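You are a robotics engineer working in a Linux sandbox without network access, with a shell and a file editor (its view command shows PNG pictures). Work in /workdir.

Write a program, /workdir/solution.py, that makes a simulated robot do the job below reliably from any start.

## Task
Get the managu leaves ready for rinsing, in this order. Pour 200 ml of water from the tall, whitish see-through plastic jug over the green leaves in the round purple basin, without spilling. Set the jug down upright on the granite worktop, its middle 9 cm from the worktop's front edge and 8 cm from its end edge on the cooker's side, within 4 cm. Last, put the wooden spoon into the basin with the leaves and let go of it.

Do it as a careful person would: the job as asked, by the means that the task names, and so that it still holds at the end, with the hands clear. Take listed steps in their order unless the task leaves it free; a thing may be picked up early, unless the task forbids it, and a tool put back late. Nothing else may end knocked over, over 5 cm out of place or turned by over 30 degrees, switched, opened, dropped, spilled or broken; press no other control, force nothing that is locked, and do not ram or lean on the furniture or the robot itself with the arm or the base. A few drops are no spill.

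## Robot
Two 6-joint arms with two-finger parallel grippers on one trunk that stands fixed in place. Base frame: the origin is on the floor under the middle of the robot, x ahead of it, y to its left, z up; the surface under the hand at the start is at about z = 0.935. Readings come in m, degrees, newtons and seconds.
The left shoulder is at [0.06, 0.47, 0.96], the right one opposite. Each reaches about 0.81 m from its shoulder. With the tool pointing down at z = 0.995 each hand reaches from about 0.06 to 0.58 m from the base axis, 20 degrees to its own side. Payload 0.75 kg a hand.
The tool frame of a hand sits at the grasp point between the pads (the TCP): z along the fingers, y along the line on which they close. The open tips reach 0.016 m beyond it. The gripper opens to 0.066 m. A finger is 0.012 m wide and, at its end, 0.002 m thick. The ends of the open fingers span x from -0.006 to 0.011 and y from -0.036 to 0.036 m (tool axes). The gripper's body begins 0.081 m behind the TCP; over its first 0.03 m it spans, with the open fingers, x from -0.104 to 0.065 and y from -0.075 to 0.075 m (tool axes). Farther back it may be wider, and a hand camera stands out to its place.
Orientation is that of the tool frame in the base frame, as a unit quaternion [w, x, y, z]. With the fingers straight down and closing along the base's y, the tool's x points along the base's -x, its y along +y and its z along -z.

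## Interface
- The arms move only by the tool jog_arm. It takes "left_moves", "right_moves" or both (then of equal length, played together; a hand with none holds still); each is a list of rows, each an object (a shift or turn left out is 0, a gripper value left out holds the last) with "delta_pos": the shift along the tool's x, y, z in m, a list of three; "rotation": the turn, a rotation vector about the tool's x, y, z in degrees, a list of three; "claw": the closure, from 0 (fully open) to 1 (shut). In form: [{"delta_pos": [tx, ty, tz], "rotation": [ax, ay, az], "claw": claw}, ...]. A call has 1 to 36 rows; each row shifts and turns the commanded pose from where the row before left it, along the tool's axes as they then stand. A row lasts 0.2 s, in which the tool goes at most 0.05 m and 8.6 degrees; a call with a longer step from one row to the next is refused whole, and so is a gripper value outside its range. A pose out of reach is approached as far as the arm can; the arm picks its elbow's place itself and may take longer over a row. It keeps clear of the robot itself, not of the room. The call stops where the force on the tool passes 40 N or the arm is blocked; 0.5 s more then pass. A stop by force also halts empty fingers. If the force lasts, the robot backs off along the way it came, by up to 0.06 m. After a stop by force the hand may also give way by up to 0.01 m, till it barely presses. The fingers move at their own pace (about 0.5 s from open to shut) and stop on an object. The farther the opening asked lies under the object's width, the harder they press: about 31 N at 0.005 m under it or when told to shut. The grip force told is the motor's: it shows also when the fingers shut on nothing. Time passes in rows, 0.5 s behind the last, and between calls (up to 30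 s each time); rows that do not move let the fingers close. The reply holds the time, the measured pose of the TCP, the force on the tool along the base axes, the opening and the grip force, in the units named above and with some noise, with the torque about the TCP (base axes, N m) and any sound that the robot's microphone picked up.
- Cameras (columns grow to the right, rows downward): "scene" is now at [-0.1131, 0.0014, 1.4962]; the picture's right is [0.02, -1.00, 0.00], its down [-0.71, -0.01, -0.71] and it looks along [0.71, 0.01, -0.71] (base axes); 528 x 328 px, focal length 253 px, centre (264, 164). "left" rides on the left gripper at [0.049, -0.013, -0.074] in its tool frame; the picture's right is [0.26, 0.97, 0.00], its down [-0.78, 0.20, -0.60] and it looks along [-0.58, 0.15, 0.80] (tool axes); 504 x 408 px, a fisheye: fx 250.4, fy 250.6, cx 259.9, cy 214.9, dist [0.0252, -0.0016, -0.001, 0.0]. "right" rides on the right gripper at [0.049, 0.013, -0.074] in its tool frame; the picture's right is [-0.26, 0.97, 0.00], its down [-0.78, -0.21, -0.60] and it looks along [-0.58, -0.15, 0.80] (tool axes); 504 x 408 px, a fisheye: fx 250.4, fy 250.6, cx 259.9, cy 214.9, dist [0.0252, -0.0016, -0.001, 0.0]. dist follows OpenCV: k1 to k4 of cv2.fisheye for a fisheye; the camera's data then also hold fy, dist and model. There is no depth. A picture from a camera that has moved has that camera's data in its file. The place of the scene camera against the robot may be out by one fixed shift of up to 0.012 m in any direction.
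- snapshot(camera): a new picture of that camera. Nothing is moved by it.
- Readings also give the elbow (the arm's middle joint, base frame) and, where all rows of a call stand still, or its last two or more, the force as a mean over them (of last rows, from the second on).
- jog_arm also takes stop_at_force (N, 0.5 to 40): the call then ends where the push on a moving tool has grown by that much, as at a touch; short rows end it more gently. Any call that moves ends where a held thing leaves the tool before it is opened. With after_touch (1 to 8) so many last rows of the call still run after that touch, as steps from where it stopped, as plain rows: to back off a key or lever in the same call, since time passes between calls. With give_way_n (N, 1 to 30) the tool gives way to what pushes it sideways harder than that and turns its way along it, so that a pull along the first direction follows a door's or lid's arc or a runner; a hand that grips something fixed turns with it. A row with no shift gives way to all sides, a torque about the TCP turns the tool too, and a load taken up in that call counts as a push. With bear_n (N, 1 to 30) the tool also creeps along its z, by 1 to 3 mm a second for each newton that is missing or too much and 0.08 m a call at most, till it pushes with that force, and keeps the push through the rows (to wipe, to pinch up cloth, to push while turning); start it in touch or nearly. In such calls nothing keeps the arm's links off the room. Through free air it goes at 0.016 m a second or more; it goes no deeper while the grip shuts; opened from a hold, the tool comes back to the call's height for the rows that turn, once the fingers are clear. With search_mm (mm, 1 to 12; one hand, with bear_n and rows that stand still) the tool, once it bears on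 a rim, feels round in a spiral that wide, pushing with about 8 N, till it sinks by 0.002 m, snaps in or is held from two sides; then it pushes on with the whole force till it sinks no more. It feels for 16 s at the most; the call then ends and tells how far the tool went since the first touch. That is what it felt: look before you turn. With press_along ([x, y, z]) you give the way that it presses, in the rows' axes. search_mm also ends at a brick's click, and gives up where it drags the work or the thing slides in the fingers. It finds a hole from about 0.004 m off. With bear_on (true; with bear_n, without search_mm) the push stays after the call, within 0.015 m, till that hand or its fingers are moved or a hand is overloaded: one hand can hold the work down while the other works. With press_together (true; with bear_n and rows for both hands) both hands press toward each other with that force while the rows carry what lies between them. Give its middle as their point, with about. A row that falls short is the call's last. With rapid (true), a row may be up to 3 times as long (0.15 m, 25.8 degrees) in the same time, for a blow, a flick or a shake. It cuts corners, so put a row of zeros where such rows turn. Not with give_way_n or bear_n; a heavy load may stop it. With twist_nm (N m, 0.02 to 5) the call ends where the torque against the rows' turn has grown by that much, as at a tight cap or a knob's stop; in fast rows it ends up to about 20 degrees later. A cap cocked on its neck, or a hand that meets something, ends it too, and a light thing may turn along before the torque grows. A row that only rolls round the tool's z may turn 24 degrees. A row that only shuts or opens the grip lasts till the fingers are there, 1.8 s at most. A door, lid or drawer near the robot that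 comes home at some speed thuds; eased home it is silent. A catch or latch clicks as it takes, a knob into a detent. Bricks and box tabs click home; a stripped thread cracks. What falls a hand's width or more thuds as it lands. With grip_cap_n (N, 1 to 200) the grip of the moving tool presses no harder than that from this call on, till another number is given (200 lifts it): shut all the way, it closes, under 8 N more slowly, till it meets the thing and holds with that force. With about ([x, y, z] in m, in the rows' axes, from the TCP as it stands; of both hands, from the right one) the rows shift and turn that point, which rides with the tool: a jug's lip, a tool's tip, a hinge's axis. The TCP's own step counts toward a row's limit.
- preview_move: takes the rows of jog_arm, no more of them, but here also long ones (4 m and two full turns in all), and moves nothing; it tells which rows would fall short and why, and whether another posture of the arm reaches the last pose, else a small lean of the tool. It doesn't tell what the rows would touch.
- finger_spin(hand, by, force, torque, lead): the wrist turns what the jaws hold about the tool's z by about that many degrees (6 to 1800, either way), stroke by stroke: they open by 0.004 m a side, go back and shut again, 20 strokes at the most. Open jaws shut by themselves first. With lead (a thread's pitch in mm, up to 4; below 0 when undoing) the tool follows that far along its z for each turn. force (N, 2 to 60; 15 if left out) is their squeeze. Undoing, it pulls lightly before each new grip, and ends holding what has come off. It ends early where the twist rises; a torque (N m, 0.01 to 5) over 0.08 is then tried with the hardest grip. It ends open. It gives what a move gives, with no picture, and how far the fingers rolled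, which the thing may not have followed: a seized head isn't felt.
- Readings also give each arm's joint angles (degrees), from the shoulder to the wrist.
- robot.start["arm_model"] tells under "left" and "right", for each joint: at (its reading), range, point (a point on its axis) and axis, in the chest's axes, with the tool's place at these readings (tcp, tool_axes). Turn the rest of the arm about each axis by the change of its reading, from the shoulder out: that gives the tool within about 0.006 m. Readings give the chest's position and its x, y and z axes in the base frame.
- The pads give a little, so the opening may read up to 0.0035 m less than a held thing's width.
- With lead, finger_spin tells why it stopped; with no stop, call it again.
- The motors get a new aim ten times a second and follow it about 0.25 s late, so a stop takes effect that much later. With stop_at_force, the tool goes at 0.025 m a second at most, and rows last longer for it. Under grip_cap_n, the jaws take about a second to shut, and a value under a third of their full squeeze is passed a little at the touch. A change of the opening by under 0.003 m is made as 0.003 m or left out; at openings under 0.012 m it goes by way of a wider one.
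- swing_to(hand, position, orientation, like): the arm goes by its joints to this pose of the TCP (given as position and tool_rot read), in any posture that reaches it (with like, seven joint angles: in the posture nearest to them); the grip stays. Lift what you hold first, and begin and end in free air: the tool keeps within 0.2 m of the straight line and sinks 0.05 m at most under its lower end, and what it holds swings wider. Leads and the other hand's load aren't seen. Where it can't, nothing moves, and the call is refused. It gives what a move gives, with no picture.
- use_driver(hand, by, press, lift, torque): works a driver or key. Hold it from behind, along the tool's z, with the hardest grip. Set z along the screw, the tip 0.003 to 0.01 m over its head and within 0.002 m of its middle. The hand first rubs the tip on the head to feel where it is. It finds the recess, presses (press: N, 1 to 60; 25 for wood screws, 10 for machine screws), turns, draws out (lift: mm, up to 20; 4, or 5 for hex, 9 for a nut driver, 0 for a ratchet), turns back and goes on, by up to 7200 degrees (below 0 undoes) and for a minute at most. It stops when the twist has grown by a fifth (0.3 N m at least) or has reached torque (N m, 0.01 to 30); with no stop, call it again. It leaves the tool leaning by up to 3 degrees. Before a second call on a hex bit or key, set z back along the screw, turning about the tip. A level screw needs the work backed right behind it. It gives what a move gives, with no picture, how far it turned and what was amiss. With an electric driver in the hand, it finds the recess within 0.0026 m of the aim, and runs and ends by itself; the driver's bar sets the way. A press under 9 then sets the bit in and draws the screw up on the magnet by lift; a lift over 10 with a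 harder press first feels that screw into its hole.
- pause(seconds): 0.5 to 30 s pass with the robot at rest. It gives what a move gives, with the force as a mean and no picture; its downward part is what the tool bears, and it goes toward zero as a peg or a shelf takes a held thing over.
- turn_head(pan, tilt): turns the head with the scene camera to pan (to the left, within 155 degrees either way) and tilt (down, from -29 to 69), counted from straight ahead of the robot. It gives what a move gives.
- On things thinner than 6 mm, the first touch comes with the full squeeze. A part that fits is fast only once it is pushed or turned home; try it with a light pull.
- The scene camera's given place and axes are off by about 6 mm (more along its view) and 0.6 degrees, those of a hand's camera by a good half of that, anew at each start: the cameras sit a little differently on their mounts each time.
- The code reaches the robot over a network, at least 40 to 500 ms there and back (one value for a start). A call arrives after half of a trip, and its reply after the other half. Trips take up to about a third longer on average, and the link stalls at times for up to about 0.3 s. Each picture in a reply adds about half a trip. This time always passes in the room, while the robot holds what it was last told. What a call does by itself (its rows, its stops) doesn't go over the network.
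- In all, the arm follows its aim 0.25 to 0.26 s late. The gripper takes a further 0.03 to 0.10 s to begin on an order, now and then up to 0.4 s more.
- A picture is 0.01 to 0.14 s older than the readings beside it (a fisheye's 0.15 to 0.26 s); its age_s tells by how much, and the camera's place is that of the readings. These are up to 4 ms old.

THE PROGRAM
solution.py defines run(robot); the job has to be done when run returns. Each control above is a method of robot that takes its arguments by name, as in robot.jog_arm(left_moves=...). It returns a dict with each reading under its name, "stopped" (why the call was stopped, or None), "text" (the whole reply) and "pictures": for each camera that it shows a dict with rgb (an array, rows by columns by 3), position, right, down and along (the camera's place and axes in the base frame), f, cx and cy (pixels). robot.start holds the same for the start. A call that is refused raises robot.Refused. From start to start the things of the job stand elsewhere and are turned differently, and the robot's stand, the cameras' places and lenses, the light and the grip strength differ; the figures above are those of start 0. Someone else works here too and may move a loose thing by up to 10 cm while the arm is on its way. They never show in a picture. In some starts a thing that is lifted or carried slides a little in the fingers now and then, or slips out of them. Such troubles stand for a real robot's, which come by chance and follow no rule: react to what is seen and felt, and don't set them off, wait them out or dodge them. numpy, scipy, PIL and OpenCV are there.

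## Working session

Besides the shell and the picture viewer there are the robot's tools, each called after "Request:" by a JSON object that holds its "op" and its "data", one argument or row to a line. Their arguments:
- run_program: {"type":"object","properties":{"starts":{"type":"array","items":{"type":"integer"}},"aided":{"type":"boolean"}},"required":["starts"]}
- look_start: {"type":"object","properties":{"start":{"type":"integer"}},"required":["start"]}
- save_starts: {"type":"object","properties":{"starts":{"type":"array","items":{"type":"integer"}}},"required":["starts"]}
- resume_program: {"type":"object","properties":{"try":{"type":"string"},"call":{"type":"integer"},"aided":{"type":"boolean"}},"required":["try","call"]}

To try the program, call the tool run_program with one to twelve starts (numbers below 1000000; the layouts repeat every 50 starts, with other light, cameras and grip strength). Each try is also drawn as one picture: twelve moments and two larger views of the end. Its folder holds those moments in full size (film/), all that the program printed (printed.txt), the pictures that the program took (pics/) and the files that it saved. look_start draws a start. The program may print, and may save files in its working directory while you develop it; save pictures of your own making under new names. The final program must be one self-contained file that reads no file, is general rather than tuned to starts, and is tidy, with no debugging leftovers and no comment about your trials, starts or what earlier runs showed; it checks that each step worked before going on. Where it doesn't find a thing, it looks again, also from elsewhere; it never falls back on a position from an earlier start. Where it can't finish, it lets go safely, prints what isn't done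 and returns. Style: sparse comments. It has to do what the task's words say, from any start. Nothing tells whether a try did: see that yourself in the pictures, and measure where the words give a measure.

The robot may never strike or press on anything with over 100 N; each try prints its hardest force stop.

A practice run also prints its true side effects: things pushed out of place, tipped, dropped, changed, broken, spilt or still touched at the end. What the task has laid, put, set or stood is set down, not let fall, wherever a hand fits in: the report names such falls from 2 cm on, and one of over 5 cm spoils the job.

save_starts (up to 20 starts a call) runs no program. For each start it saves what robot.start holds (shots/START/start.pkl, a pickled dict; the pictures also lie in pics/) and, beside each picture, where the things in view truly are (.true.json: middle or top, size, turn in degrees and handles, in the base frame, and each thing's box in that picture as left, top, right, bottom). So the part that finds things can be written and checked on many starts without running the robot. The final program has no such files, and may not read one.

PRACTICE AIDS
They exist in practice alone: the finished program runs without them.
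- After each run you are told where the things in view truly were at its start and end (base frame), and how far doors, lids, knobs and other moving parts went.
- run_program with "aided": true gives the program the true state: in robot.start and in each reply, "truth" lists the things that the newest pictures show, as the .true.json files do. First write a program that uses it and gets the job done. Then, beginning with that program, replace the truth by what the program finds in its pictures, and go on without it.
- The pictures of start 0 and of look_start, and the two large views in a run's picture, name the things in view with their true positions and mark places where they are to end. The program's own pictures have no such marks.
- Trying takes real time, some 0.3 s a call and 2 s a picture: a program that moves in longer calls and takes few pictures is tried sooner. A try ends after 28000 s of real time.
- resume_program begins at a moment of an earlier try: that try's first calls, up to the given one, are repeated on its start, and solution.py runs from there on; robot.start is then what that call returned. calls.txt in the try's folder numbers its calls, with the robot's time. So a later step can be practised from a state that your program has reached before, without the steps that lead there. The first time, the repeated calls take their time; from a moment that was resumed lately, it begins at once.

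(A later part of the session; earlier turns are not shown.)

View /workdir/dev/a.png

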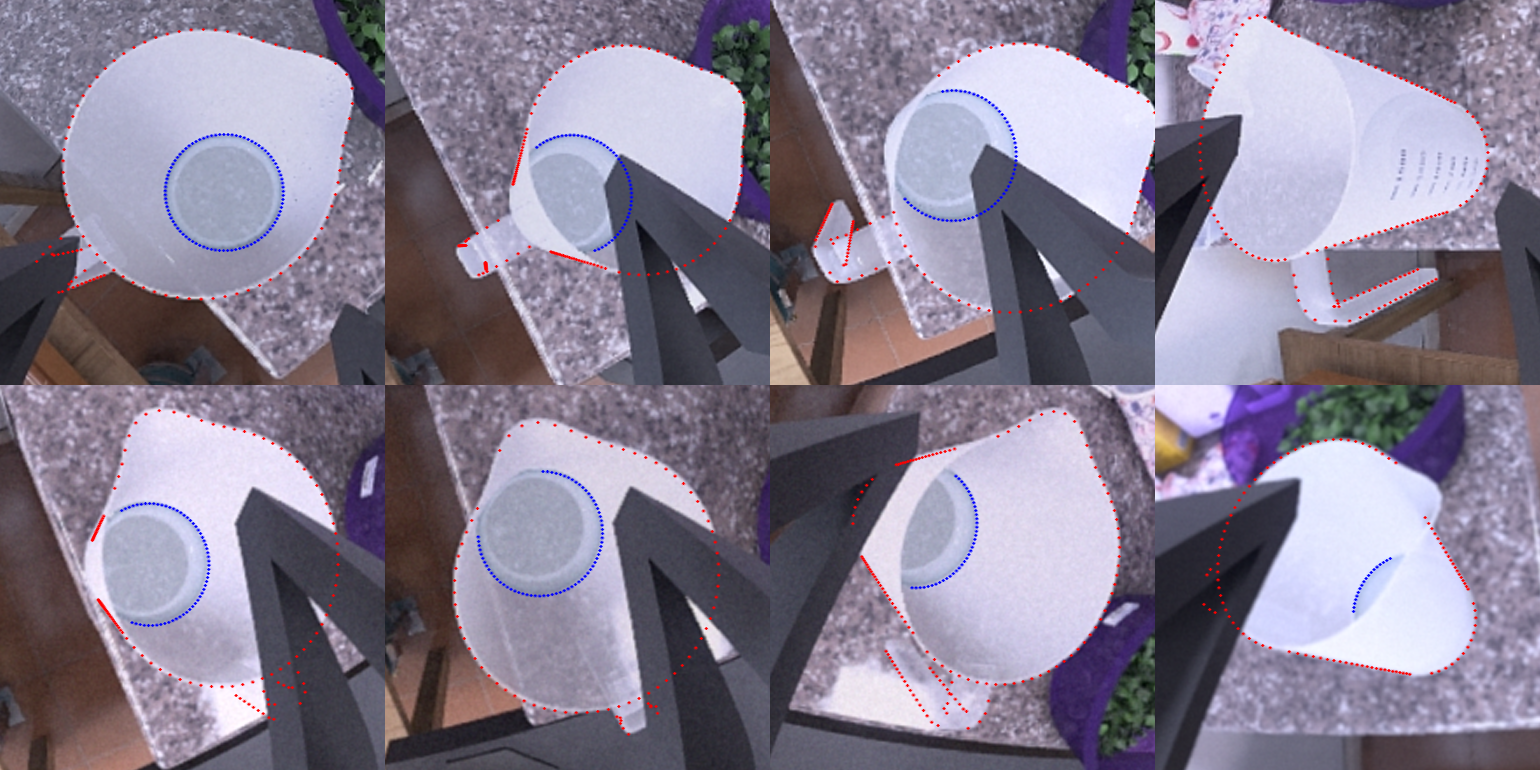

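```bash
cd /workdir; ls; wc -l src/* dev/*; cat src/a_geom.py
```

```text
dev
pics
runs
shots
solution.py
src
start0
     231 src/a_geom.py
     111 src/b_calib.py
     225 src/c_jug.py
    9919 dev/D.pkl
       1 dev/O.pkl
    6646 dev/a.png
       7 dev/ba.pkl
      40 dev/cam.py
      19 dev/e1.py
      15 dev/e2.py
      18 dev/e3.py
      32 dev/e4.py
      48 dev/e5.py
      52 dev/e6.py
       6 dev/enh.py
     304 dev/gmap.pkl
      76 dev/gmap.py
      22 dev/h.py
     122 dev/lib0.py
    5192 dev/m1.png
      14 dev/mont.py
      12 dev/summ.py
      15 dev/t.py
      16 dev/t2.py
      18 dev/wt.py
   23161 total
"""Pour 200 ml of water over the leaves, set the jug down, put the spoon into the basin."""
import itertools

import cv2
import numpy as np
from scipy.ndimage import gaussian_filter1d, map_coordinates
from scipy.optimize import least_squares
from scipy.spatial.transform import Rotation

TOP = 0.935
UP = np.array([0.0, 0.0, 1.0])


class Trouble(Exception):
    """A step that did not work."""


# ---------------------------------------------------------------- geometry

def unit(v):
    v = np.asarray(v, float)
    return v / np.maximum(np.linalg.norm(v, axis=-1, keepdims=True), 1e-12)


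def rot(vec):
    return Rotation.from_rotvec(np.array(vec, float), degrees=True).as_matrix()


def rotvec(R):
    return Rotation.from_matrix(R).as_rotvec(degrees=True)


def about(axis, angle):
    a = np.radians(angle)
    i, j = (axis + 1) % 3, (axis + 2) % 3
    R = np.zeros(np.shape(a) + (3, 3))
    R[..., axis, axis] = 1
    R[..., i, i] = R[..., j, j] = np.cos(a)
    R[..., j, i] = np.sin(a)
    R[..., i, j] = -np.sin(a)
    return R


def rx(angle):
    return about(0, angle)


def ry(angle):
    return about(1, angle)


def rz(angle):
    return about(2, angle)


def heading(angle):
    return rz(angle)[..., 0]


def azimuth(v):
    return np.degrees(np.arctan2(v[..., 1], v[..., 0]))


def wrap(angle):
    return (angle + 180.0) % 360.0 - 180.0


def frame(z, x):
    """Axes with this z, and their x as near as may be to this x."""
    z = unit(z)
    x = unit(x - z * np.sum(z * x, -1, keepdims=True))
    return np.stack([x, np.cross(z, x), np.broadcast_to(z, x.shape)], -1)


def pose(p, R=np.eye(3)):
    p = np.asarray(p, float)
    T = np.zeros(np.broadcast_shapes(p.shape[:-1], R.shape[:-2]) + (4, 4))
    T[..., :3, :3], T[..., :3, 3], T[..., 3, 3] = R, p, 1
    return T


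def inv(T):
    return np.linalg.inv(T)


def apply(T, points):
    return points @ np.swapaxes(T[..., :3, :3], -1, -2) + (T[..., None, :3, 3] if np.ndim(points) > 1 else T[..., :3, 3])


def shifted(T, by):
    return pose(by) @ T


def nudged(T, x):
    """T shifted by x[:3] and turned about its origin by x[3:], in base axes."""
    return pose(T[:3, 3] + x[:3], rot(x[3:6]) @ T[:3, :3])


def between(A, B, step=0.02, turn=4.0):
    """Poses on the straight way from A to B, A left out."""
    v = rotvec(B[:3, :3] @ A[:3, :3].T)
    d = B[:3, 3] - A[:3, 3]
    n = int(max(np.linalg.norm(d) / step, np.linalg.norm(v) / turn)) + 1
    t = np.arange(1, n + 1)[:, None] / n
    return pose(A[:3, 3] + t * d, rot(t * v) @ A[:3, :3])


def tilt_of(T):
    return np.degrees(np.arccos(np.clip(T[2, 2], -1, 1)))


def ring(radius, z, angles):
    return heading(angles) * np.reshape(radius, (-1, 1)) + UP * np.reshape(z, (-1, 1))


def grid(*axes):
    return np.array(list(itertools.product(*axes)), float)


# ---------------------------------------------------------------- arm kinematics

LOW = np.array([-175.0, -104, 2, -175, -105, -175])
HIGH = np.array([175.0, 70, 178, 175, 126, 175])
ELBOW_OFFSET, UPPER_ARM, FOREARM, HAND_LENGTH = 0.0596, 0.3, 0.3, 0.1997
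SIGN = {"left": -1, "right": 1}


def shoulder(side):
    return np.array([0.06, -0.47 * SIGN[side], 0.96])


def links(side, q):
    """Tool pose, elbow and wrist for joint angles q."""
    s = SIGN[side]
    base = rz(s * q[..., 0])
    elbow = shoulder(side) + base @ ry(q[..., 1]) @ [ELBOW_OFFSET, 0, UPPER_ARM]
    fore = base @ ry(q[..., 1] + q[..., 2])
    wrist = elbow + FOREARM * fore[..., 2]
    R = fore @ rz(s * q[..., 3]) @ ry(q[..., 4]) @ rz(s * q[..., 5])
    return pose(wrist + HAND_LENGTH * R[..., 2], R), elbow, wrist


def forward(side, q):
    return links(side, q)[0]


def inverse(side, T):
    """Joint angles with the elbow up and the wrist bent forward; NaN out of reach."""
    s = SIGN[side]
    w = T[..., :3, 3] - HAND_LENGTH * T[..., :3, 2] - shoulder(side)
    d, upper = np.linalg.norm(w, axis=-1), np.hypot(ELBOW_OFFSET, UPPER_ARM)
    with np.errstate(invalid="ignore"):
        bend = np.degrees(np.arccos((d * d - upper ** 2 - FOREARM ** 2) / (2 * upper * FOREARM)))
        lean = np.degrees(np.arccos(w[..., 2] / d) - np.arccos((d * d + upper ** 2 - FOREARM ** 2) / (2 * upper * d)))
    lift = lean - np.degrees(np.arctan2(ELBOW_OFFSET, UPPER_ARM))
    M = np.swapaxes(rz(azimuth(w)) @ ry(lean + bend), -1, -2) @ T[..., :3, :3]
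    return np.stack([s * azimuth(w), lift, lean + bend - lift, s * azimuth(M[..., 2]),
                     np.degrees(np.arccos(np.clip(M[..., 2, 2], -1, 1))),
                     s * np.degrees(np.arctan2(M[..., 2, 1], -M[..., 2, 0]))], -1)


def joint_margin(q):
    """Degrees left to the joints' ends, to a stretched elbow and to a straight wrist."""
    room = np.concatenate([q - LOW, HIGH - q, q[..., 4:5] - 8, q[..., 2:3] - 22, 160 - q[..., 2:3], q[..., 1:2] + 75], -1)
    return np.nan_to_num(room.min(-1), nan=-99.0)


# ---------------------------------------------------------------- pictures

class View:
    """A picture with its camera; T is the best known pose of the camera."""

    def __init__(self, data):
        self.rgb = np.ascontiguousarray(data["rgb"])
        self.told = pose(data["position"], frame(data["along"], np.array(data["right"], float)))
        self.T = self.told
        self.focal = np.array([data["f"], data.get("fy", data["f"])], float)
        self.centre = np.array([data["cx"], data["cy"]], float) - 0.5
        self.dist = data["dist"] if data.get("model") == "fisheye" else None
        self.soft = cv2.GaussianBlur(self.rgb.astype(np.float32), (0, 0), 0.7)
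        self.white = self.soft.min(-1)
        self.log = np.log(self.soft + 8)
        self.tint = 600 * (self.log[..., 1] - self.log[..., 0])

    @property
    def eye(self):
        return self.T[:3, 3]

    def stretch(self, angle):
        a, k = angle * angle, self.dist
        return 1 + a * (k[0] + a * (k[1] + a * (k[2] + a * k[3])))

    def project(self, points):
        X = (points - self.eye) @ self.T[:3, :3]
        if self.dist is None:
            return X[..., :2] / np.maximum(X[..., 2:], 1e-3) * self.focal + self.centre
        angle = np.arctan2(np.hypot(X[..., :1], X[..., 1:2]), X[..., 2:])
        return unit(X[..., :2]) * angle * self.stretch(angle) * self.focal + self.centre

    def rays(self, pixels):
        """Directions in the camera's own axes."""
        xy = (pixels - self.centre) / self.focal
        if self.dist is None:
            return unit(np.concatenate([xy, np.ones_like(xy[..., :1])], -1))
        angle = bent = np.linalg.norm(xy, axis=-1, keepdims=True)
        for _ in range(5):
            angle = bent / self.stretch(angle)
        return np.concatenate([unit(xy) * np.sin(angle), np.cos(angle)], -1)

    def inside(self, pixels, border=3):
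        h, w = self.white.shape
        ok = np.all((pixels > border) & (pixels < [w - 1 - border, h - 1 - border]), -1)
        if self.dist is not None:
            ok &= np.linalg.norm((pixels - self.centre) / self.focal, axis=-1) < 1.04
        return ok

    def sample(self, image, pixels):
        if image.ndim == 3:
            return np.stack([self.sample(image[..., k], pixels) for k in range(image.shape[2])], -1)
        return map_coordinates(image, [pixels[..., 1], pixels[..., 0]], order=1, mode="nearest")

    def plan(self, xs, ys, z=TOP):
        """The picture laid onto a level plane, rows along x, and where that is seen."""
        X, Y = np.meshgrid(xs, ys, indexing="ij")
        px = self.project(np.dstack([X, Y, np.full_like(X, z)])).astype(np.float32)
        return cv2.remap(self.rgb, px[..., 0], px[..., 1], cv2.INTER_CUBIC), self.inside(px)


def on_plane(T, rays, z=TOP):
    d = rays @ T[:3, :3].T
    return T[:3, 3] + d * (z - T[2, 3]) / np.minimum(d[..., 2:], -1e-3)
```

```bash
cd /workdir; cat src/b_calib.py src/c_jug.py
```

```text
# ---------------------------------------------------------------- calibration on the granite's speckles

def speckles(view):
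    """Features of the worktop: their places in plan, their rays and their descriptors."""
    step = 0.001
    xs = np.arange(-0.35, 0.4, step) + view.eye[0]
    ys = np.arange(-0.4, 0.4, step) + view.eye[1]
    flat, seen = view.plan(xs, ys)
    far = np.hypot(xs[:, None] - view.eye[0], ys - view.eye[1])
    colour = cv2.blur(flat, (15, 15)).astype(float) + 1
    plain = (colour.min(-1) > 0.68 * colour.max(-1)) & (far < 2.6 * (view.eye[2] - TOP))
    mask = cv2.erode((seen & plain).astype(np.uint8), np.ones((7, 7), np.uint8))
    keys, descriptors = cv2.SIFT_create(1500, contrastThreshold=0.025).detectAndCompute(flat[..., 1].copy(), mask)
    small = [i for i, k in enumerate(keys) if k.size < 12]
    if len(small) < 12:
        return None
    places = np.array([[xs[0] + keys[i].pt[1] * step, ys[0] + keys[i].pt[0] * step, TOP] for i in small])
    return places[:, :2], unit((places - view.eye) @ view.T[:3, :3]), descriptors[small]


def common_rays(a, b):
    if a is None or b is None:
        return None
    pairs = np.array([[m.queryIdx, m.trainIdx] for m, n in cv2.BFMatcher().knnMatch(a[2], b[2], k=2)
                      if m.distance < 0.8 * n.distance], int).reshape(-1, 2)
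    pairs = pairs[np.linalg.norm(a[0][pairs[:, 0]] - b[0][pairs[:, 1]], axis=1) < 0.09]
    if len(pairs) < 15:
        return None
    _, good = cv2.findHomography(a[0][pairs[:, 0]], b[0][pairs[:, 1]], cv2.RANSAC, 0.0012)
    if good is None or good.sum() < 15:
        return None
    pairs = pairs[good.ravel() > 0]
    pairs = pairs[np.argsort(a[0][pairs[:, 0]].sum(1))][::1 + len(pairs) // 40]
    return a[1][pairs[:, 0]], b[1][pairs[:, 1]]


class Calibration:
    """Joint offsets, a shift and the camera's seat, fitted so that the hand's pictures of the worktop agree."""

    SPREAD = np.array([1.0, 0.5, 0.5, 3.5, 3.5, 4.0] + [0.004] * 3 + [0.004] * 3 + [0.4] * 3)
    PLAY = np.array([0.0015] * 3 + [0.3] * 3)

    def __init__(self, side, home, camera):
        self.side = side
        self.home = inverse(side, home)
        self.mount = inv(home) @ camera
        self.x = np.zeros(15)
        self.views, self.joints, self.features, self.play, self.matches = [], [], [], [], []

    def shift(self, x):
        return x[6:9] + (forward(self.side, self.home) - forward(self.side, self.home + x[:6]))[:3, 3]

    def tool(self, q, x=None):
        """The true tool pose at the readings q."""
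        x = self.x if x is None else x
        return shifted(forward(self.side, q + x[:6]), self.shift(x))

    def readings(self, T):
        """The joint readings at which the tool truly is at T."""
        return inverse(self.side, shifted(T, -self.shift(self.x))) - self.x[:6]

    def seat(self, x=None):
        return nudged(self.mount, (self.x if x is None else x)[9:])

    def cameras(self, x):
        T = self.tool(np.array(self.joints), x[:15]) @ self.seat(x[:15])
        play = x[15:].reshape(-1, 6)
        return pose(T[:, :3, 3] + play[:, :3], rot(play[:, 3:]) @ T[:, :3, :3])

    def place(self, view):
        view.T = self.tool(inverse(self.side, view.told @ inv(self.mount))) @ self.seat()
        return view

    def add(self, view):
        """Take a picture into the fit; tells whether it shares speckles with an earlier one."""
        self.place(view)
        features = speckles(view)
        found = [(i, len(self.views), common_rays(other, features)) for i, other in enumerate(self.features)]
        found = sorted((m for m in found if m[2] is not None), key=lambda m: -len(m[2][0]))[:5]
        self.views.append(view)
        self.joints.append(inverse(self.side, view.told @ inv(self.mount)))
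        self.features.append(features)
        self.play.append(np.zeros(6))
        self.matches += found
        if found:
            self.solve()
        return bool(found)

    def solve(self):
        first, second = (np.concatenate([[m[k]] * len(m[2][0]) for m in self.matches]) for k in (0, 1))
        rays_a, rays_b = (np.concatenate([m[2][k] for m in self.matches]) for k in (0, 1))
        spread = np.concatenate([self.SPREAD] + [self.PLAY] * len(self.views))

        def misfit(u):
            T = self.cameras(u * spread)
            d = np.einsum("nij,nj->ni", T[first, :3, :3], rays_a)
            spot = T[first, :3, 3] + d * (TOP - T[first, 2:3, 3]) / d[:, 2:]
            return (unit(spot - T[second, :3, 3]) - np.einsum("nij,nj->ni", T[second, :3, :3], rays_b)) / 0.002

        u = np.concatenate([self.x] + self.play) / spread
        for tolerance in (30, 8, 3, 1.5, 1.5):
            r = misfit(u)
            weight = np.repeat(1 / (1 + (r ** 2).sum(1) / tolerance ** 2), 3)
            J = np.array([(misfit(u + 1e-3 * e) - r).ravel() / 1e-3 for e in np.eye(len(u))])
            u = u - np.linalg.solve((J * weight) @ J.T + np.eye(len(u)), (J * weight) @ r.ravel() + u)
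        x = u * spread
        self.x, self.play = x[:15], list(x[15:].reshape(-1, 6))
        for view, T in zip(self.views, self.cameras(x)):
            view.T = T


# ---------------------------------------------------------------- fitting shapes to edges

class Edges:
    """Points on a model's edges with their tangents and the way to the darker side."""

    def __init__(self, points, tangents, outward, keep=slice(None)):
        self.points, self.tangents, self.outward = (np.broadcast_to(a, points.shape)[keep] for a in (points, tangents, outward))

    def __add__(self, other):
        return Edges(*(np.concatenate([getattr(self, k), getattr(other, k)]) for k in ("points", "tangents", "outward")))

    def pixels(self, view, T):
        px = view.project(apply(T, self.points))
        along = unit(view.project(apply(T, self.points + 1e-3 * self.tangents)) - px)
        across = along[..., ::-1] * [1, -1]
        out = view.project(apply(T, self.points + 1e-3 * self.outward)) - px
        return px, across * np.sign(np.sum(across * out, -1, keepdims=True))


def edge_score(view, image, px, across, cap):
    """How well a picture falls off across these edge points, each counting for 1 at most."""
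    fall = view.sample(image, px - 1.5 * across) - view.sample(image, px + 1.5 * across)
    return (np.tanh(fall / cap) * view.inside(px)).sum(-1)


def find_edges(view, image, px, across, reach):
    """Offsets to the steepest fall near each edge point, its height, and the level behind it."""
    steps = np.arange(-reach - 2, reach + 2.01, 0.5)
    along = across[:, None, ::-1] * [1, -1]
    line = px[:, None] + steps[:, None] * across[:, None]
    profile = np.mean([view.sample(image, line + a * along) for a in (-1.2, 0, 1.2)], 0)
    fall = -gaussian_filter1d(profile, 1.2, order=1, mode="nearest") * 6
    k = 2 + np.argmax((fall * np.exp(-0.5 * (steps / reach) ** 2))[:, 2:-2], 1)
    rows = np.arange(len(k))
    before, peak, after = fall[rows, k - 1], fall[rows, k], fall[rows, k + 1]
    offset = steps[k] + 0.5 * np.clip(0.5 * (before - after) / np.minimum(before - 2 * peak + after, -1e-6), -1, 1)
    return offset, np.maximum(peak, 0) * view.inside(px), profile[rows, np.minimum(k + 4, len(steps) - 1)]


def fit_edges(model, x, spread, reaches):
    """Fit x so that the edges of model(x) lie on the pictures' edges.

    model(x) lists (view, image, full contrast, edges, function of x that gives the edges' places).
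    Returns x and, for each entry, the share of its points that found their edge."""
    prior = x = np.array(x, float)
    for reach in reaches:
        terms = []
        for view, image, contrast, edges, places in model(x):
            px, across = edges.pixels(view, np.eye(4))
            offset, fall, _ = find_edges(view, image, px, across, reach)
            terms.append((view, places, px + offset[:, None] * across, across, np.clip(fall / contrast - 0.2, 0, 1)))

        def misfit(y):
            return np.concatenate([((v.project(places(y)) - goal) * across).sum(1) for v, places, goal, across, _ in terms])

        strength = np.concatenate([t[4] for t in terms])
        for tolerance in (0.5 * reach, 0.25 * reach):
            r = misfit(x)
            weight = strength / (1 + (r / max(tolerance, 0.6)) ** 2) / 0.7 ** 2
            J = np.array([(misfit(x + 1e-3 * e) - r) / 1e-3 for e in np.diag(spread)])
            x = x - spread * np.linalg.solve((J * weight) @ J.T + np.eye(len(x)), (J * weight) @ r + (x - prior) / spread)
    hits = np.split((np.abs(misfit(x)) < 1.2) & (strength > 0.2), np.cumsum([len(t[4]) for t in terms])[:-1])
    return x, [h.sum() / max(len(h), 12) for h in hits]


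def rigid(view, image, contrast, edges, placing, x):
    """An entry for fit_edges: edges that move with the pose placing(x)."""
    T = placing(x)
    now = Edges(apply(T, edges.points), edges.tangents @ T[:3, :3].T, edges.outward @ T[:3, :3].T)
    return view, image, contrast, now, lambda y: apply(placing(y), edges.points)


# ---------------------------------------------------------------- the jug: origin under its axis, x toward the spout

JUG_HEIGHT, JUG_FOOT, JUG_FLARE, JUG_WALL, JUG_FLOOR = 0.210, 0.0521, 0.0455, 0.002, 0.003
SPOUT, SPOUT_WIDTH = 0.0155, 17.7
LIP = np.array([0.0772, 0.0, JUG_HEIGHT])
HANDLE = np.array([[-0.1005, 0.05], [-0.1018, 0.11], [-0.103, 0.165], [-0.099, 0.179], [-0.087, 0.186], [-0.066, 0.186]])
HANDLE_HALF = np.array([0.0045, 0.0105])


def jug_radius(z):
    return JUG_FOOT + JUG_FLARE * z


def rim_points(angles):
    return ring(jug_radius(JUG_HEIGHT) + SPOUT * np.exp(-(wrap(angles) / SPOUT_WIDTH) ** 2), JUG_HEIGHT, angles)


def body_edges(eye, spout=True):
    """The jug's outline as seen from eye, in the jug's frame."""
    def facing(angles):
        return heading(angles) @ eye - jug_radius(eye[2])

    a = np.arange(-180.0, 180.0, 5.0)
    rim = rim_points(a) if spout else ring(jug_radius(JUG_HEIGHT), JUG_HEIGHT, a)
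    tangents = unit(np.roll(rim, -1, 0) - np.roll(rim, 1, 0))
    edges = Edges(rim, tangents, heading(a), (facing(a) < 0) == (eye[2] > JUG_HEIGHT))
    a = np.arange(0.0, 360.0, 8.0)
    edges += Edges(ring(JUG_FOOT - 0.0012, 0.002, a), heading(a + 90), heading(a), facing(a) > 0.03)
    reach = np.hypot(*eye[:2])
    if reach > jug_radius(eye[2]) + 0.01:
        for side in (-1, 1):
            angle = azimuth(eye) + side * np.degrees(np.arccos(jug_radius(eye[2]) / reach))
            z = np.arange(0.012, 0.16 if spout and abs(wrap(angle)) < 35 else 0.2, 0.008)
            edges += Edges(ring(jug_radius(z), z, angle), UP + JUG_FLARE * heading(angle), heading(angle))
    return edges


def off_body(eye, points, gap=0.004):
    """Whether the lines of sight through these points miss the jug's body."""
    line = eye + np.linspace(0.3, 2.0, 70)[:, None, None] * (points - eye)
    within = (line[..., 2] > -gap) & (line[..., 2] < JUG_HEIGHT + gap)
    return ~np.any(within & (np.hypot(line[..., 0], line[..., 1]) < jug_radius(line[..., 2]) + gap), 0)


def handle_line(count):
    length = np.concatenate([[0], np.cumsum(np.linalg.norm(np.diff(HANDLE, axis=0), axis=1))])
    s = np.linspace(0, length[-1], count)
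    return np.stack([np.interp(s, length, HANDLE[:, 0]), 0 * s, np.interp(s, length, HANDLE[:, 1])], -1)


def handle_edges(eye):
    line = handle_line(24)
    tangents = unit(np.gradient(line, axis=0))
    thin, wide = np.cross(tangents, [0, 1, 0]), np.array([0.0, 1.0, 0.0])
    across = unit(np.cross(tangents, line - eye))
    corner = thin * HANDLE_HALF[0] * np.tanh(3 * (across * thin).sum(1, keepdims=True))
    corner += wide * HANDLE_HALF[1] * np.tanh(3 * across[:, 1:2])
    left, right = (Edges(line + s * corner, tangents, s * across, off_body(eye, line + s * corner)) for s in (1, -1))
    return left + right


def jug_edges(view, T):
    eye = apply(inv(T), view.eye)
    return body_edges(eye) + handle_edges(eye)


def standing(x):
    return pose([x[0], x[1], TOP], rz(x[2]))


def water_volume(T, level):
    """Millilitres in the jug at pose T when the surface is at that height."""
    dz = 0.0005
    z = np.arange(JUG_FLOOR + dz / 2, JUG_HEIGHT, dz)
    r = jug_radius(z) - JUG_WALL
    u = np.clip((T[2, 3] + z * T[2, 2] - level) / (r * max(np.hypot(T[2, 0], T[2, 1]), 1e-3)), -1, 1)
    return 1e6 * dz * np.sum(r * r * (np.arccos(u) - u * np.sqrt(1 - u * u)))


def water_level(T, volume):
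    levels = T[2, 3] + np.linspace(-0.06, 0.14, 101)
    volumes = np.array([water_volume(T, level) for level in levels])
    return np.interp(volume, volumes + 1e-6 * np.arange(len(levels)), levels)


def shoreline(T, level, wall, chord):
    """Points where the water's surface meets the wall, at these bearings from its middle, and the floor."""
    up, depth = T[2, :3], level - T[2, 3]
    middle, ways = wall
    start = middle + up * (depth - middle @ up)
    ways = unit(ways - (ways @ up)[:, None] * up)
    r, grow = jug_radius(start[2]) - JUG_WALL, JUG_FLARE * ways[:, 2]
    a = ways[:, 0] ** 2 + ways[:, 1] ** 2 - grow ** 2
    b = ways[:, :2] @ start[:2] - r * grow
    with np.errstate(invalid="ignore", divide="ignore"):
        to_wall = (np.sqrt(b * b - a * (start[:2] @ start[:2] - r * r)) - b) / a
        to_floor = (JUG_FLOOR - start[2]) / ways[:, 2]
    if chord is None:
        chord = (to_floor > 0) & ~(to_wall < to_floor)
    return start + ways * np.where(chord, to_floor, to_wall)[:, None], chord


def water_edges(view, T, level):
    """The part of the shoreline that the camera sees through the mouth, and how to compute it anew."""
    up, eye = T[2, :3], apply(inv(T), view.eye)
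    axes = frame(up, UP if up[2] < 0.95 else heading(0))
    bearings = np.arange(2.0, 360.0, 4.0)
    ways = unit(heading(bearings) * [1 + 1.5 * (up[2] < 0.7), 1, 1]) @ axes.T
    middle = UP * 0.06 if up[2] < 0.7 else UP * (level - T[2, 3]) / up[2]
    if up[2] < 0.7:
        low = unit(up * [1, 1, 0])
        middle = middle + low * (level - T[2, 3] - middle @ up) / (low @ up)
    points, chord = shoreline(T, level, (middle, ways), None)
    through = points + (eye - points) * ((JUG_HEIGHT - points[:, 2]) / (eye[2] - points[:, 2]))[:, None]
    keep = (np.hypot(through[:, 0], through[:, 1]) < jug_radius(JUG_HEIGHT) - 0.005) & (points[:, 2] < 0.155)
    keep &= (np.roll(chord, 1) == np.roll(chord, -1)) & (eye[2] > JUG_HEIGHT)
    tangents = unit(np.roll(points, -1, 0) - np.roll(points, 1, 0))
    edges = Edges(apply(T, points), tangents @ T[:3, :3].T, ways @ T[:3, :3].T, keep)
    return edges, lambda S, height: apply(S, shoreline(S, height, (middle, ways[keep]), chord[keep])[0])


def water_score(views, T, level):
    return sum(edge_score(v, v.tint, *water_edges(v, T, level)[0].pixels(v, np.eye(4)), 25) for v in views)


def fit_standing(views, x, reaches=(6, 4, 3, 2)):
    """Place and turn of the jug on the worktop, and the share of its outline that was seen."""
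    def placing(y):
        return nudged(standing(y), [0, 0, y[3], y[4], y[5], 0])

    def model(y):
        return [rigid(v, v.white, 30, jug_edges(v, placing(y)), placing, y) for v in views]

    x, shares = fit_edges(model, [*x, 0, 0, 0], np.array([0.02, 0.02, 10, 0.001, 0.2, 0.2]), reaches)
    return placing(x), shares


def read_standing_water(views, T):
    """Millilitres in the standing jug, from pictures that look into it; None if no water line shows."""
    levels = T[2, 3] + np.arange(0.008, 0.11, 0.002)
    level = levels[np.argmax([water_score(views, T, h) for h in levels])]

    def placing(y):
        return shifted(T, [y[1], y[2], 0])

    def model(y):
        lines = [(v, *water_edges(v, placing(y), y[0])) for v in views]
        return [(v, v.tint, 15, edges, lambda z, f=f: f(placing(z), z[0])) for v, edges, f in lines]

    x, shares = fit_edges(model, [level, 0, 0], np.array([0.01, 0.0003, 0.0003]), (3, 2, 2))
    return water_volume(T, x[0]) if max(shares) > 0.5 else None
```

```bash
cd /workdir; cat dev/h.py dev/lib0.py dev/wt.py dev/mont.py
```

```text
import glob,pickle,sys,json,time
sys.path.insert(0,'/workdir/dev')
exec(''.join(open(f).read() for f in sorted(glob.glob('/workdir/src/[a-y]_*.py'))))
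from mont import mont
from wt import things,corner
np.set_printoptions(precision=4,suppress=True,linewidth=170)
def start(s): return pickle.load(open(f'/workdir/shots/{s}/start.pkl','rb'))
def tool_of(d,side):
    q=d[side+'_tool_rot']; return pose(d[side+'_position'],Rotation.from_quat([*q[1:],q[0]]).as_matrix())
def calib(d,side): return Calibration(side,tool_of(d,side),View(d['pictures'][side]).told)
def loadview(f):
    d=json.load(open(f[:-4]+'.json')); d['rgb']=cv2.imread(f)[...,::-1].copy(); return View(d)
def truejug(t):
    if isinstance(t,int): t=things(t)['plastic jug']
    return np.array([*(np.array(t['centre'])+.0166*heading(t['yaw']))[:2],t['yaw']])
def show(v,pts,z=2,half=110,at=None):
    px=[v.project(p) for p in pts]; c=np.concatenate(px).mean(0) if at is None else at
    A=np.array([[z,0,-(c[0]-half)*z],[0,z,-(c[1]-half)*z]],float)
    a=cv2.warpAffine(np.ascontiguousarray(v.rgb[...,::-1]),A,(int(2*half*z),)*2,flags=cv2.INTER_CUBIC)
    for p,col in zip(px,[(0,0,255),(255,0,0),(0,200,0),(0,200,200)]*9):
        for u in np.nan_to_num(p)*z+A[:,2]: cv2.circle(a,(int(u[0]*16),int(u[1]*16)),14,col,-1,cv2.LINE_AA,4)
    return a
import numpy as np, cv2, pickle, time
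from scipy.spatial.transform import Rotation as Rot
np.set_printoptions(precision=4,suppress=True,linewidth=160)
def unit(v):
    v=np.asarray(v,float); return v/np.linalg.norm(v)
def rot(v): return Rot.from_rotvec(np.asarray(v,float),degrees=True).as_matrix()
def rotvec(R): return Rot.from_matrix(R).as_rotvec(degrees=True)
def Rz(a): return rot([0,0,a])
def Ry(a): return rot([0,a,0])
def Rx(a): return rot([a,0,0])
def qR(q): return Rot.from_quat([q[1],q[2],q[3],q[0]]).as_matrix()
def Rq(R):
    q=Rot.from_matrix(R).as_quat(); return [float(q[3]),float(q[0]),float(q[1]),float(q[2])]
def frame(z,x):
    z=unit(z); x=np.asarray(x,float); x=unit(x-z*(x@z)); return np.column_stack([x,np.cross(z,x),z])
LO=np.array([-175,-104,2,-175,-105,-175.]); HI=np.array([175,70,178,175,126,175.])
def ik(side,p,R):
    s=-1 if side=='left' else 1
    S=np.array([0.06,-0.47*s,0.96]); w=np.asarray(p)-0.1997*R[:,2]-S
    L1=np.hypot(.3,.0596); L2=.3; off=np.degrees(np.arctan2(.0596,.3))
    d=np.linalg.norm(w)
    if d>L1+L2-1e-3: return []
    a1=np.degrees(np.arctan2(w[1],w[0])); r=np.hypot(w[0],w[1])
    e=np.degrees(np.arccos((d*d-L1*L1-L2*L2)/(2*L1*L2)))
    b=np.degrees(np.arccos((d*d+L1*L1-L2*L2)/(2*L1*d)))
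    u=np.degrees(np.arctan2(r,w[2]))-b
    q2=u-off; q4=u+e-q2
    M=(Rz(a1)@Ry(q2+q4)).T@R
    out=[]
    for sg in (1,-1):
        q6=sg*np.degrees(np.arccos(np.clip(M[2,2],-1,1)))
        q5=np.degrees(np.arctan2(sg*M[1,2],sg*M[0,2])); q7=np.degrees(np.arctan2(sg*M[2,1],-sg*M[2,0]))
        q=np.array([s*a1,q2,q4,s*q5,q6,s*q7])
        if (q>=LO).all() and (q<=HI).all(): out.append(q)
    return out
CAM={'left':(np.array([0.049,-0.013,-0.074]),frame([-0.58,0.15,0.80],[0.26,0.97,0])),
     'right':(np.array([0.049,0.013,-0.074]),frame([-0.58,-0.15,0.80],[-0.26,0.97,0]))}
class Arm:
    def __init__(s,robot,side):
        s.r=robot; s.side=side; s.take(robot.start); s.p=s.mp.copy(); s.R=s.mR.copy()
    def take(s,d):
        s.d=d; s.mp=np.array(d[s.side+'_position']); s.mR=qR(d[s.side+'_tool_rot'])
        s.q=np.array(d[s.side+'_joint angles'])[[0,1,3,4,5,6]]
    def rows(s,poses,step=0.03,turn=6.,claw=None):
        rows=[]; p,R=s.p,s.R
        for p1,R1 in poses:
            v=rotvec(R.T@R1); n=max(1,int(np.ceil(max(np.linalg.norm(p1-p)/step,np.linalg.norm(v)/turn))))
            dp=(p1-p)/n
            for i in range(n):
                rows.append({'delta_pos':[float(x) for x in R.T@dp],'rotation':[float(x) for x in v/n]})
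                if claw is not None: rows[-1]['claw']=claw
                p=p+dp; R=R@rot(v/n)
        return rows,p,R
    def go(s,poses,step=0.03,turn=6.,claw=None,rest=0,**kw):
        rows,p,R=s.rows([(np.array(a,float),b) for a,b in poses],step,turn,claw)
        rows+=[{}]*rest
        for i in range(0,len(rows),36):
            d=s.r.jog_arm(**{s.side+'_moves':rows[i:i+36]},**kw); s.take(d)
            if d['stopped']:
                print('STOP',d['stopped']); s.p,s.R=s.mp.copy(),s.mR.copy(); return d
        s.p,s.R=p,R
        return d
    def grip(s,c,n=1,**kw):
        d=s.r.jog_arm(**{s.side+'_moves':[{'claw':c}]*n},**kw); s.take(d); return d
    def show(s,tag=''):
        d=s.d
        print(tag,'t',d['clock'],'cmd',s.p,'err mm',(s.mp-s.p)*1000,'deg',rotvec(s.mR@s.R.T).round(1),'q',s.q,'F',d[s.side+'_ft_force'],d[s.side+'_ft_torque'],'open',d[s.side+'_opening'],d[s.side+'_grasp_force'])
def thing(d,name):
    for t in d.get('truth',[]):
        if t['name']==name: return t
def look_pose(side,eye,target,up=(0,0,1)):
    z=unit(np.array(target)-np.array(eye)); x=unit(np.cross(z,up)); C=frame(z,x)
    R=C@CAM[side][1].T
    return np.array(eye)-R@CAM[side][0],R
def view_pose(side,eye,target,roll=0,off=0):
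    z=unit(np.array(target)-np.array(eye)); x=unit(np.cross(z,[0,0,-1.])); C=frame(z,x)@Rz(roll)@Rx(-off)
    R=C@CAM[side][1].T
    return np.array(eye)-R@CAM[side][0],R
def fk(side,q,full=False):
    s=-1 if side=='left' else 1
    S=np.array([0.06,-0.47*s,0.96]); A=Rz(s*q[0]); e=S+A@Ry(q[1])@[0.0596,0,0.3]; F=A@Ry(q[1]+q[2]); w=e+0.3*F[:,2]
    R=F@Rz(s*q[3])@Ry(q[4])@Rz(s*q[5]); p=w+0.1997*R[:,2]
    return (p,R,e,w) if full else (p,R)
def box(x,y,z,n=3):
    return np.array(np.meshgrid(np.linspace(*x,n),np.linspace(*y,n),np.linspace(*z,n))).reshape(3,-1).T
HAND=np.vstack([box((-.01,.012),(-.04,.04),(-.02,.016)),box((-.03,.03),(-.07,.07),(-.08,-.04)),box((-.104,.065),(-.075,.075),(-.11,-.081),5),box((-.13,.05),(-.05,.05),(-.17,-.11),4),box((-.04,.04),(-.04,.04),(-.23,-.17))])
def clearance(side,q,cyl):
    p,R,e,w=fk(side,q,True); P=HAND@R.T+p; F=e+np.linspace(0,1,6)[:,None]*(w-e)
    def dist(P):
        d=P[:,2]-0.935
        for x,y,r,top in cyl:
            a=np.hypot(P[:,0]-x,P[:,1]-y)-r; b=P[:,2]-top
            d=np.minimum(d,np.where((a>0)&(b>0),np.hypot(a,b),np.maximum(a,b)))
        return d.min()
    return min(dist(P),dist(F)-0.04)
def qpath(side,q0,q1):
    n=max(2,int(np.abs(q1-q0).max()/4)+1)
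    return [q0+(q1-q0)*t for t in np.linspace(0,1,n+1)[1:]]
def goq(A,q1,cyl,**kw):
    q0=A.q.copy(); best=None
    for up in (0,1,2):
        if up==0: way=[q0,q1]
        else:
            lift=np.array([0,-10,-12,0,0,0])*up; way=[q0,np.clip(q0+lift,LO+3,HI-3),np.clip(q1+lift,LO+3,HI-3),q1]
        Q=[q for a,b in zip(way,way[1:]) for q in qpath(A.side,a,b)]
        c=min(clearance(A.side,q,cyl) for q in Q)
        if c>0.02: break
    else:
        print('no path'); return None
    A.p,A.R=A.mp.copy(),A.mR.copy()
    return A.go([fk(A.side,q) for q in Q],step=0.045,turn=8,**kw)
def margin(q): return min((q-LO).min(),(HI-q).min(),q[4]-10,q[2]-15)
def find_view(side,eye,target,cyl,near,offs=(15,5,25,-5)):
    best=None
    for off in offs:
        for roll in range(-180,180,15):
            p,R=view_pose(side,eye,target,roll,off)
            for q in ik(side,p,R):
                if margin(q)>5 and clearance(side,q,cyl)>.03:
                    c=np.abs(q-near).sum()+abs(off-offs[0])*8
                    if best is None or c<best[0]: best=(c,q)
import json,os
def things(s):
    T={}
    for c in ('scene','left','right'):
        for t in json.load(open(f'/workdir/shots/{s%50}/pics/000_{c}.true.json'))['things']:
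            T.setdefault(t['name'],t)
    return T
def corner(s):
    T=things(s)
    if 'granite worktop' in T:
        t=T['granite worktop']['top']; return (round(t[0]-.32,3),round(t[1]+.56,3))
    k=T['sponge']['centre']; return (round(k[0]-.07,2),round(k[1]+.9,2))
if __name__=='__main__':
    import numpy as np
    for s in range(40):
        T=things(s); c=corner(s); j=T['plastic jug']; b=T['purple basin']['centre']
        a=np.radians(j['yaw']); o=np.array(j['centre'][:2])+0.022*np.array([np.cos(a),np.sin(a)]); h=o-.11*np.array([np.cos(a),np.sin(a)])
        print(s,c,'jug axis',o.round(3),'rel',(o-c).round(2),'yaw',j['yaw'],'handle',h.round(2),'d_sh %.2f'%np.hypot(h[0]-.06,h[1]-.47),'basin rel',(np.array(b[:2])-c).round(2),'dL %.2f dR %.2f'%(np.hypot(b[0]-.06,b[1]-.47),np.hypot(b[0]-.06,b[1]+.47)),'gap %.3f'%(np.hypot(*(o-b[:2]))-.133-.057))
import sys,cv2,numpy as np
def mont(files,cols,out,scale=1.0,labels=None):
    ims=[cv2.imread(f) if isinstance(f,str) else f for f in files]
    h=max(i.shape[0] for i in ims); w=max(i.shape[1] for i in ims)
    rows=(len(ims)+cols-1)//cols
    M=np.zeros((rows*h,cols*w,3),np.uint8)
    for k,i in enumerate(ims):
        i=i.copy()
        if labels: cv2.putText(i,str(labels[k]),(4,18),0,0.6,(0,255,255),2)
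        M[k//cols*h:k//cols*h+i.shape[0],k%cols*w:k%cols*w+i.shape[1]]=i
    if scale!=1: M=cv2.resize(M,None,fx=scale,fy=scale,interpolation=cv2.INTER_CUBIC if scale>1 else cv2.INTER_AREA)
    cv2.imwrite(out,M)
if __name__=='__main__':
    mont(sys.argv[4:],int(sys.argv[1]),sys.argv[3],float(sys.argv[2]),[f.split('/')[-1][:12] if 'shots' not in f else f.split('/')[1] for f in sys.argv[4:]])
```

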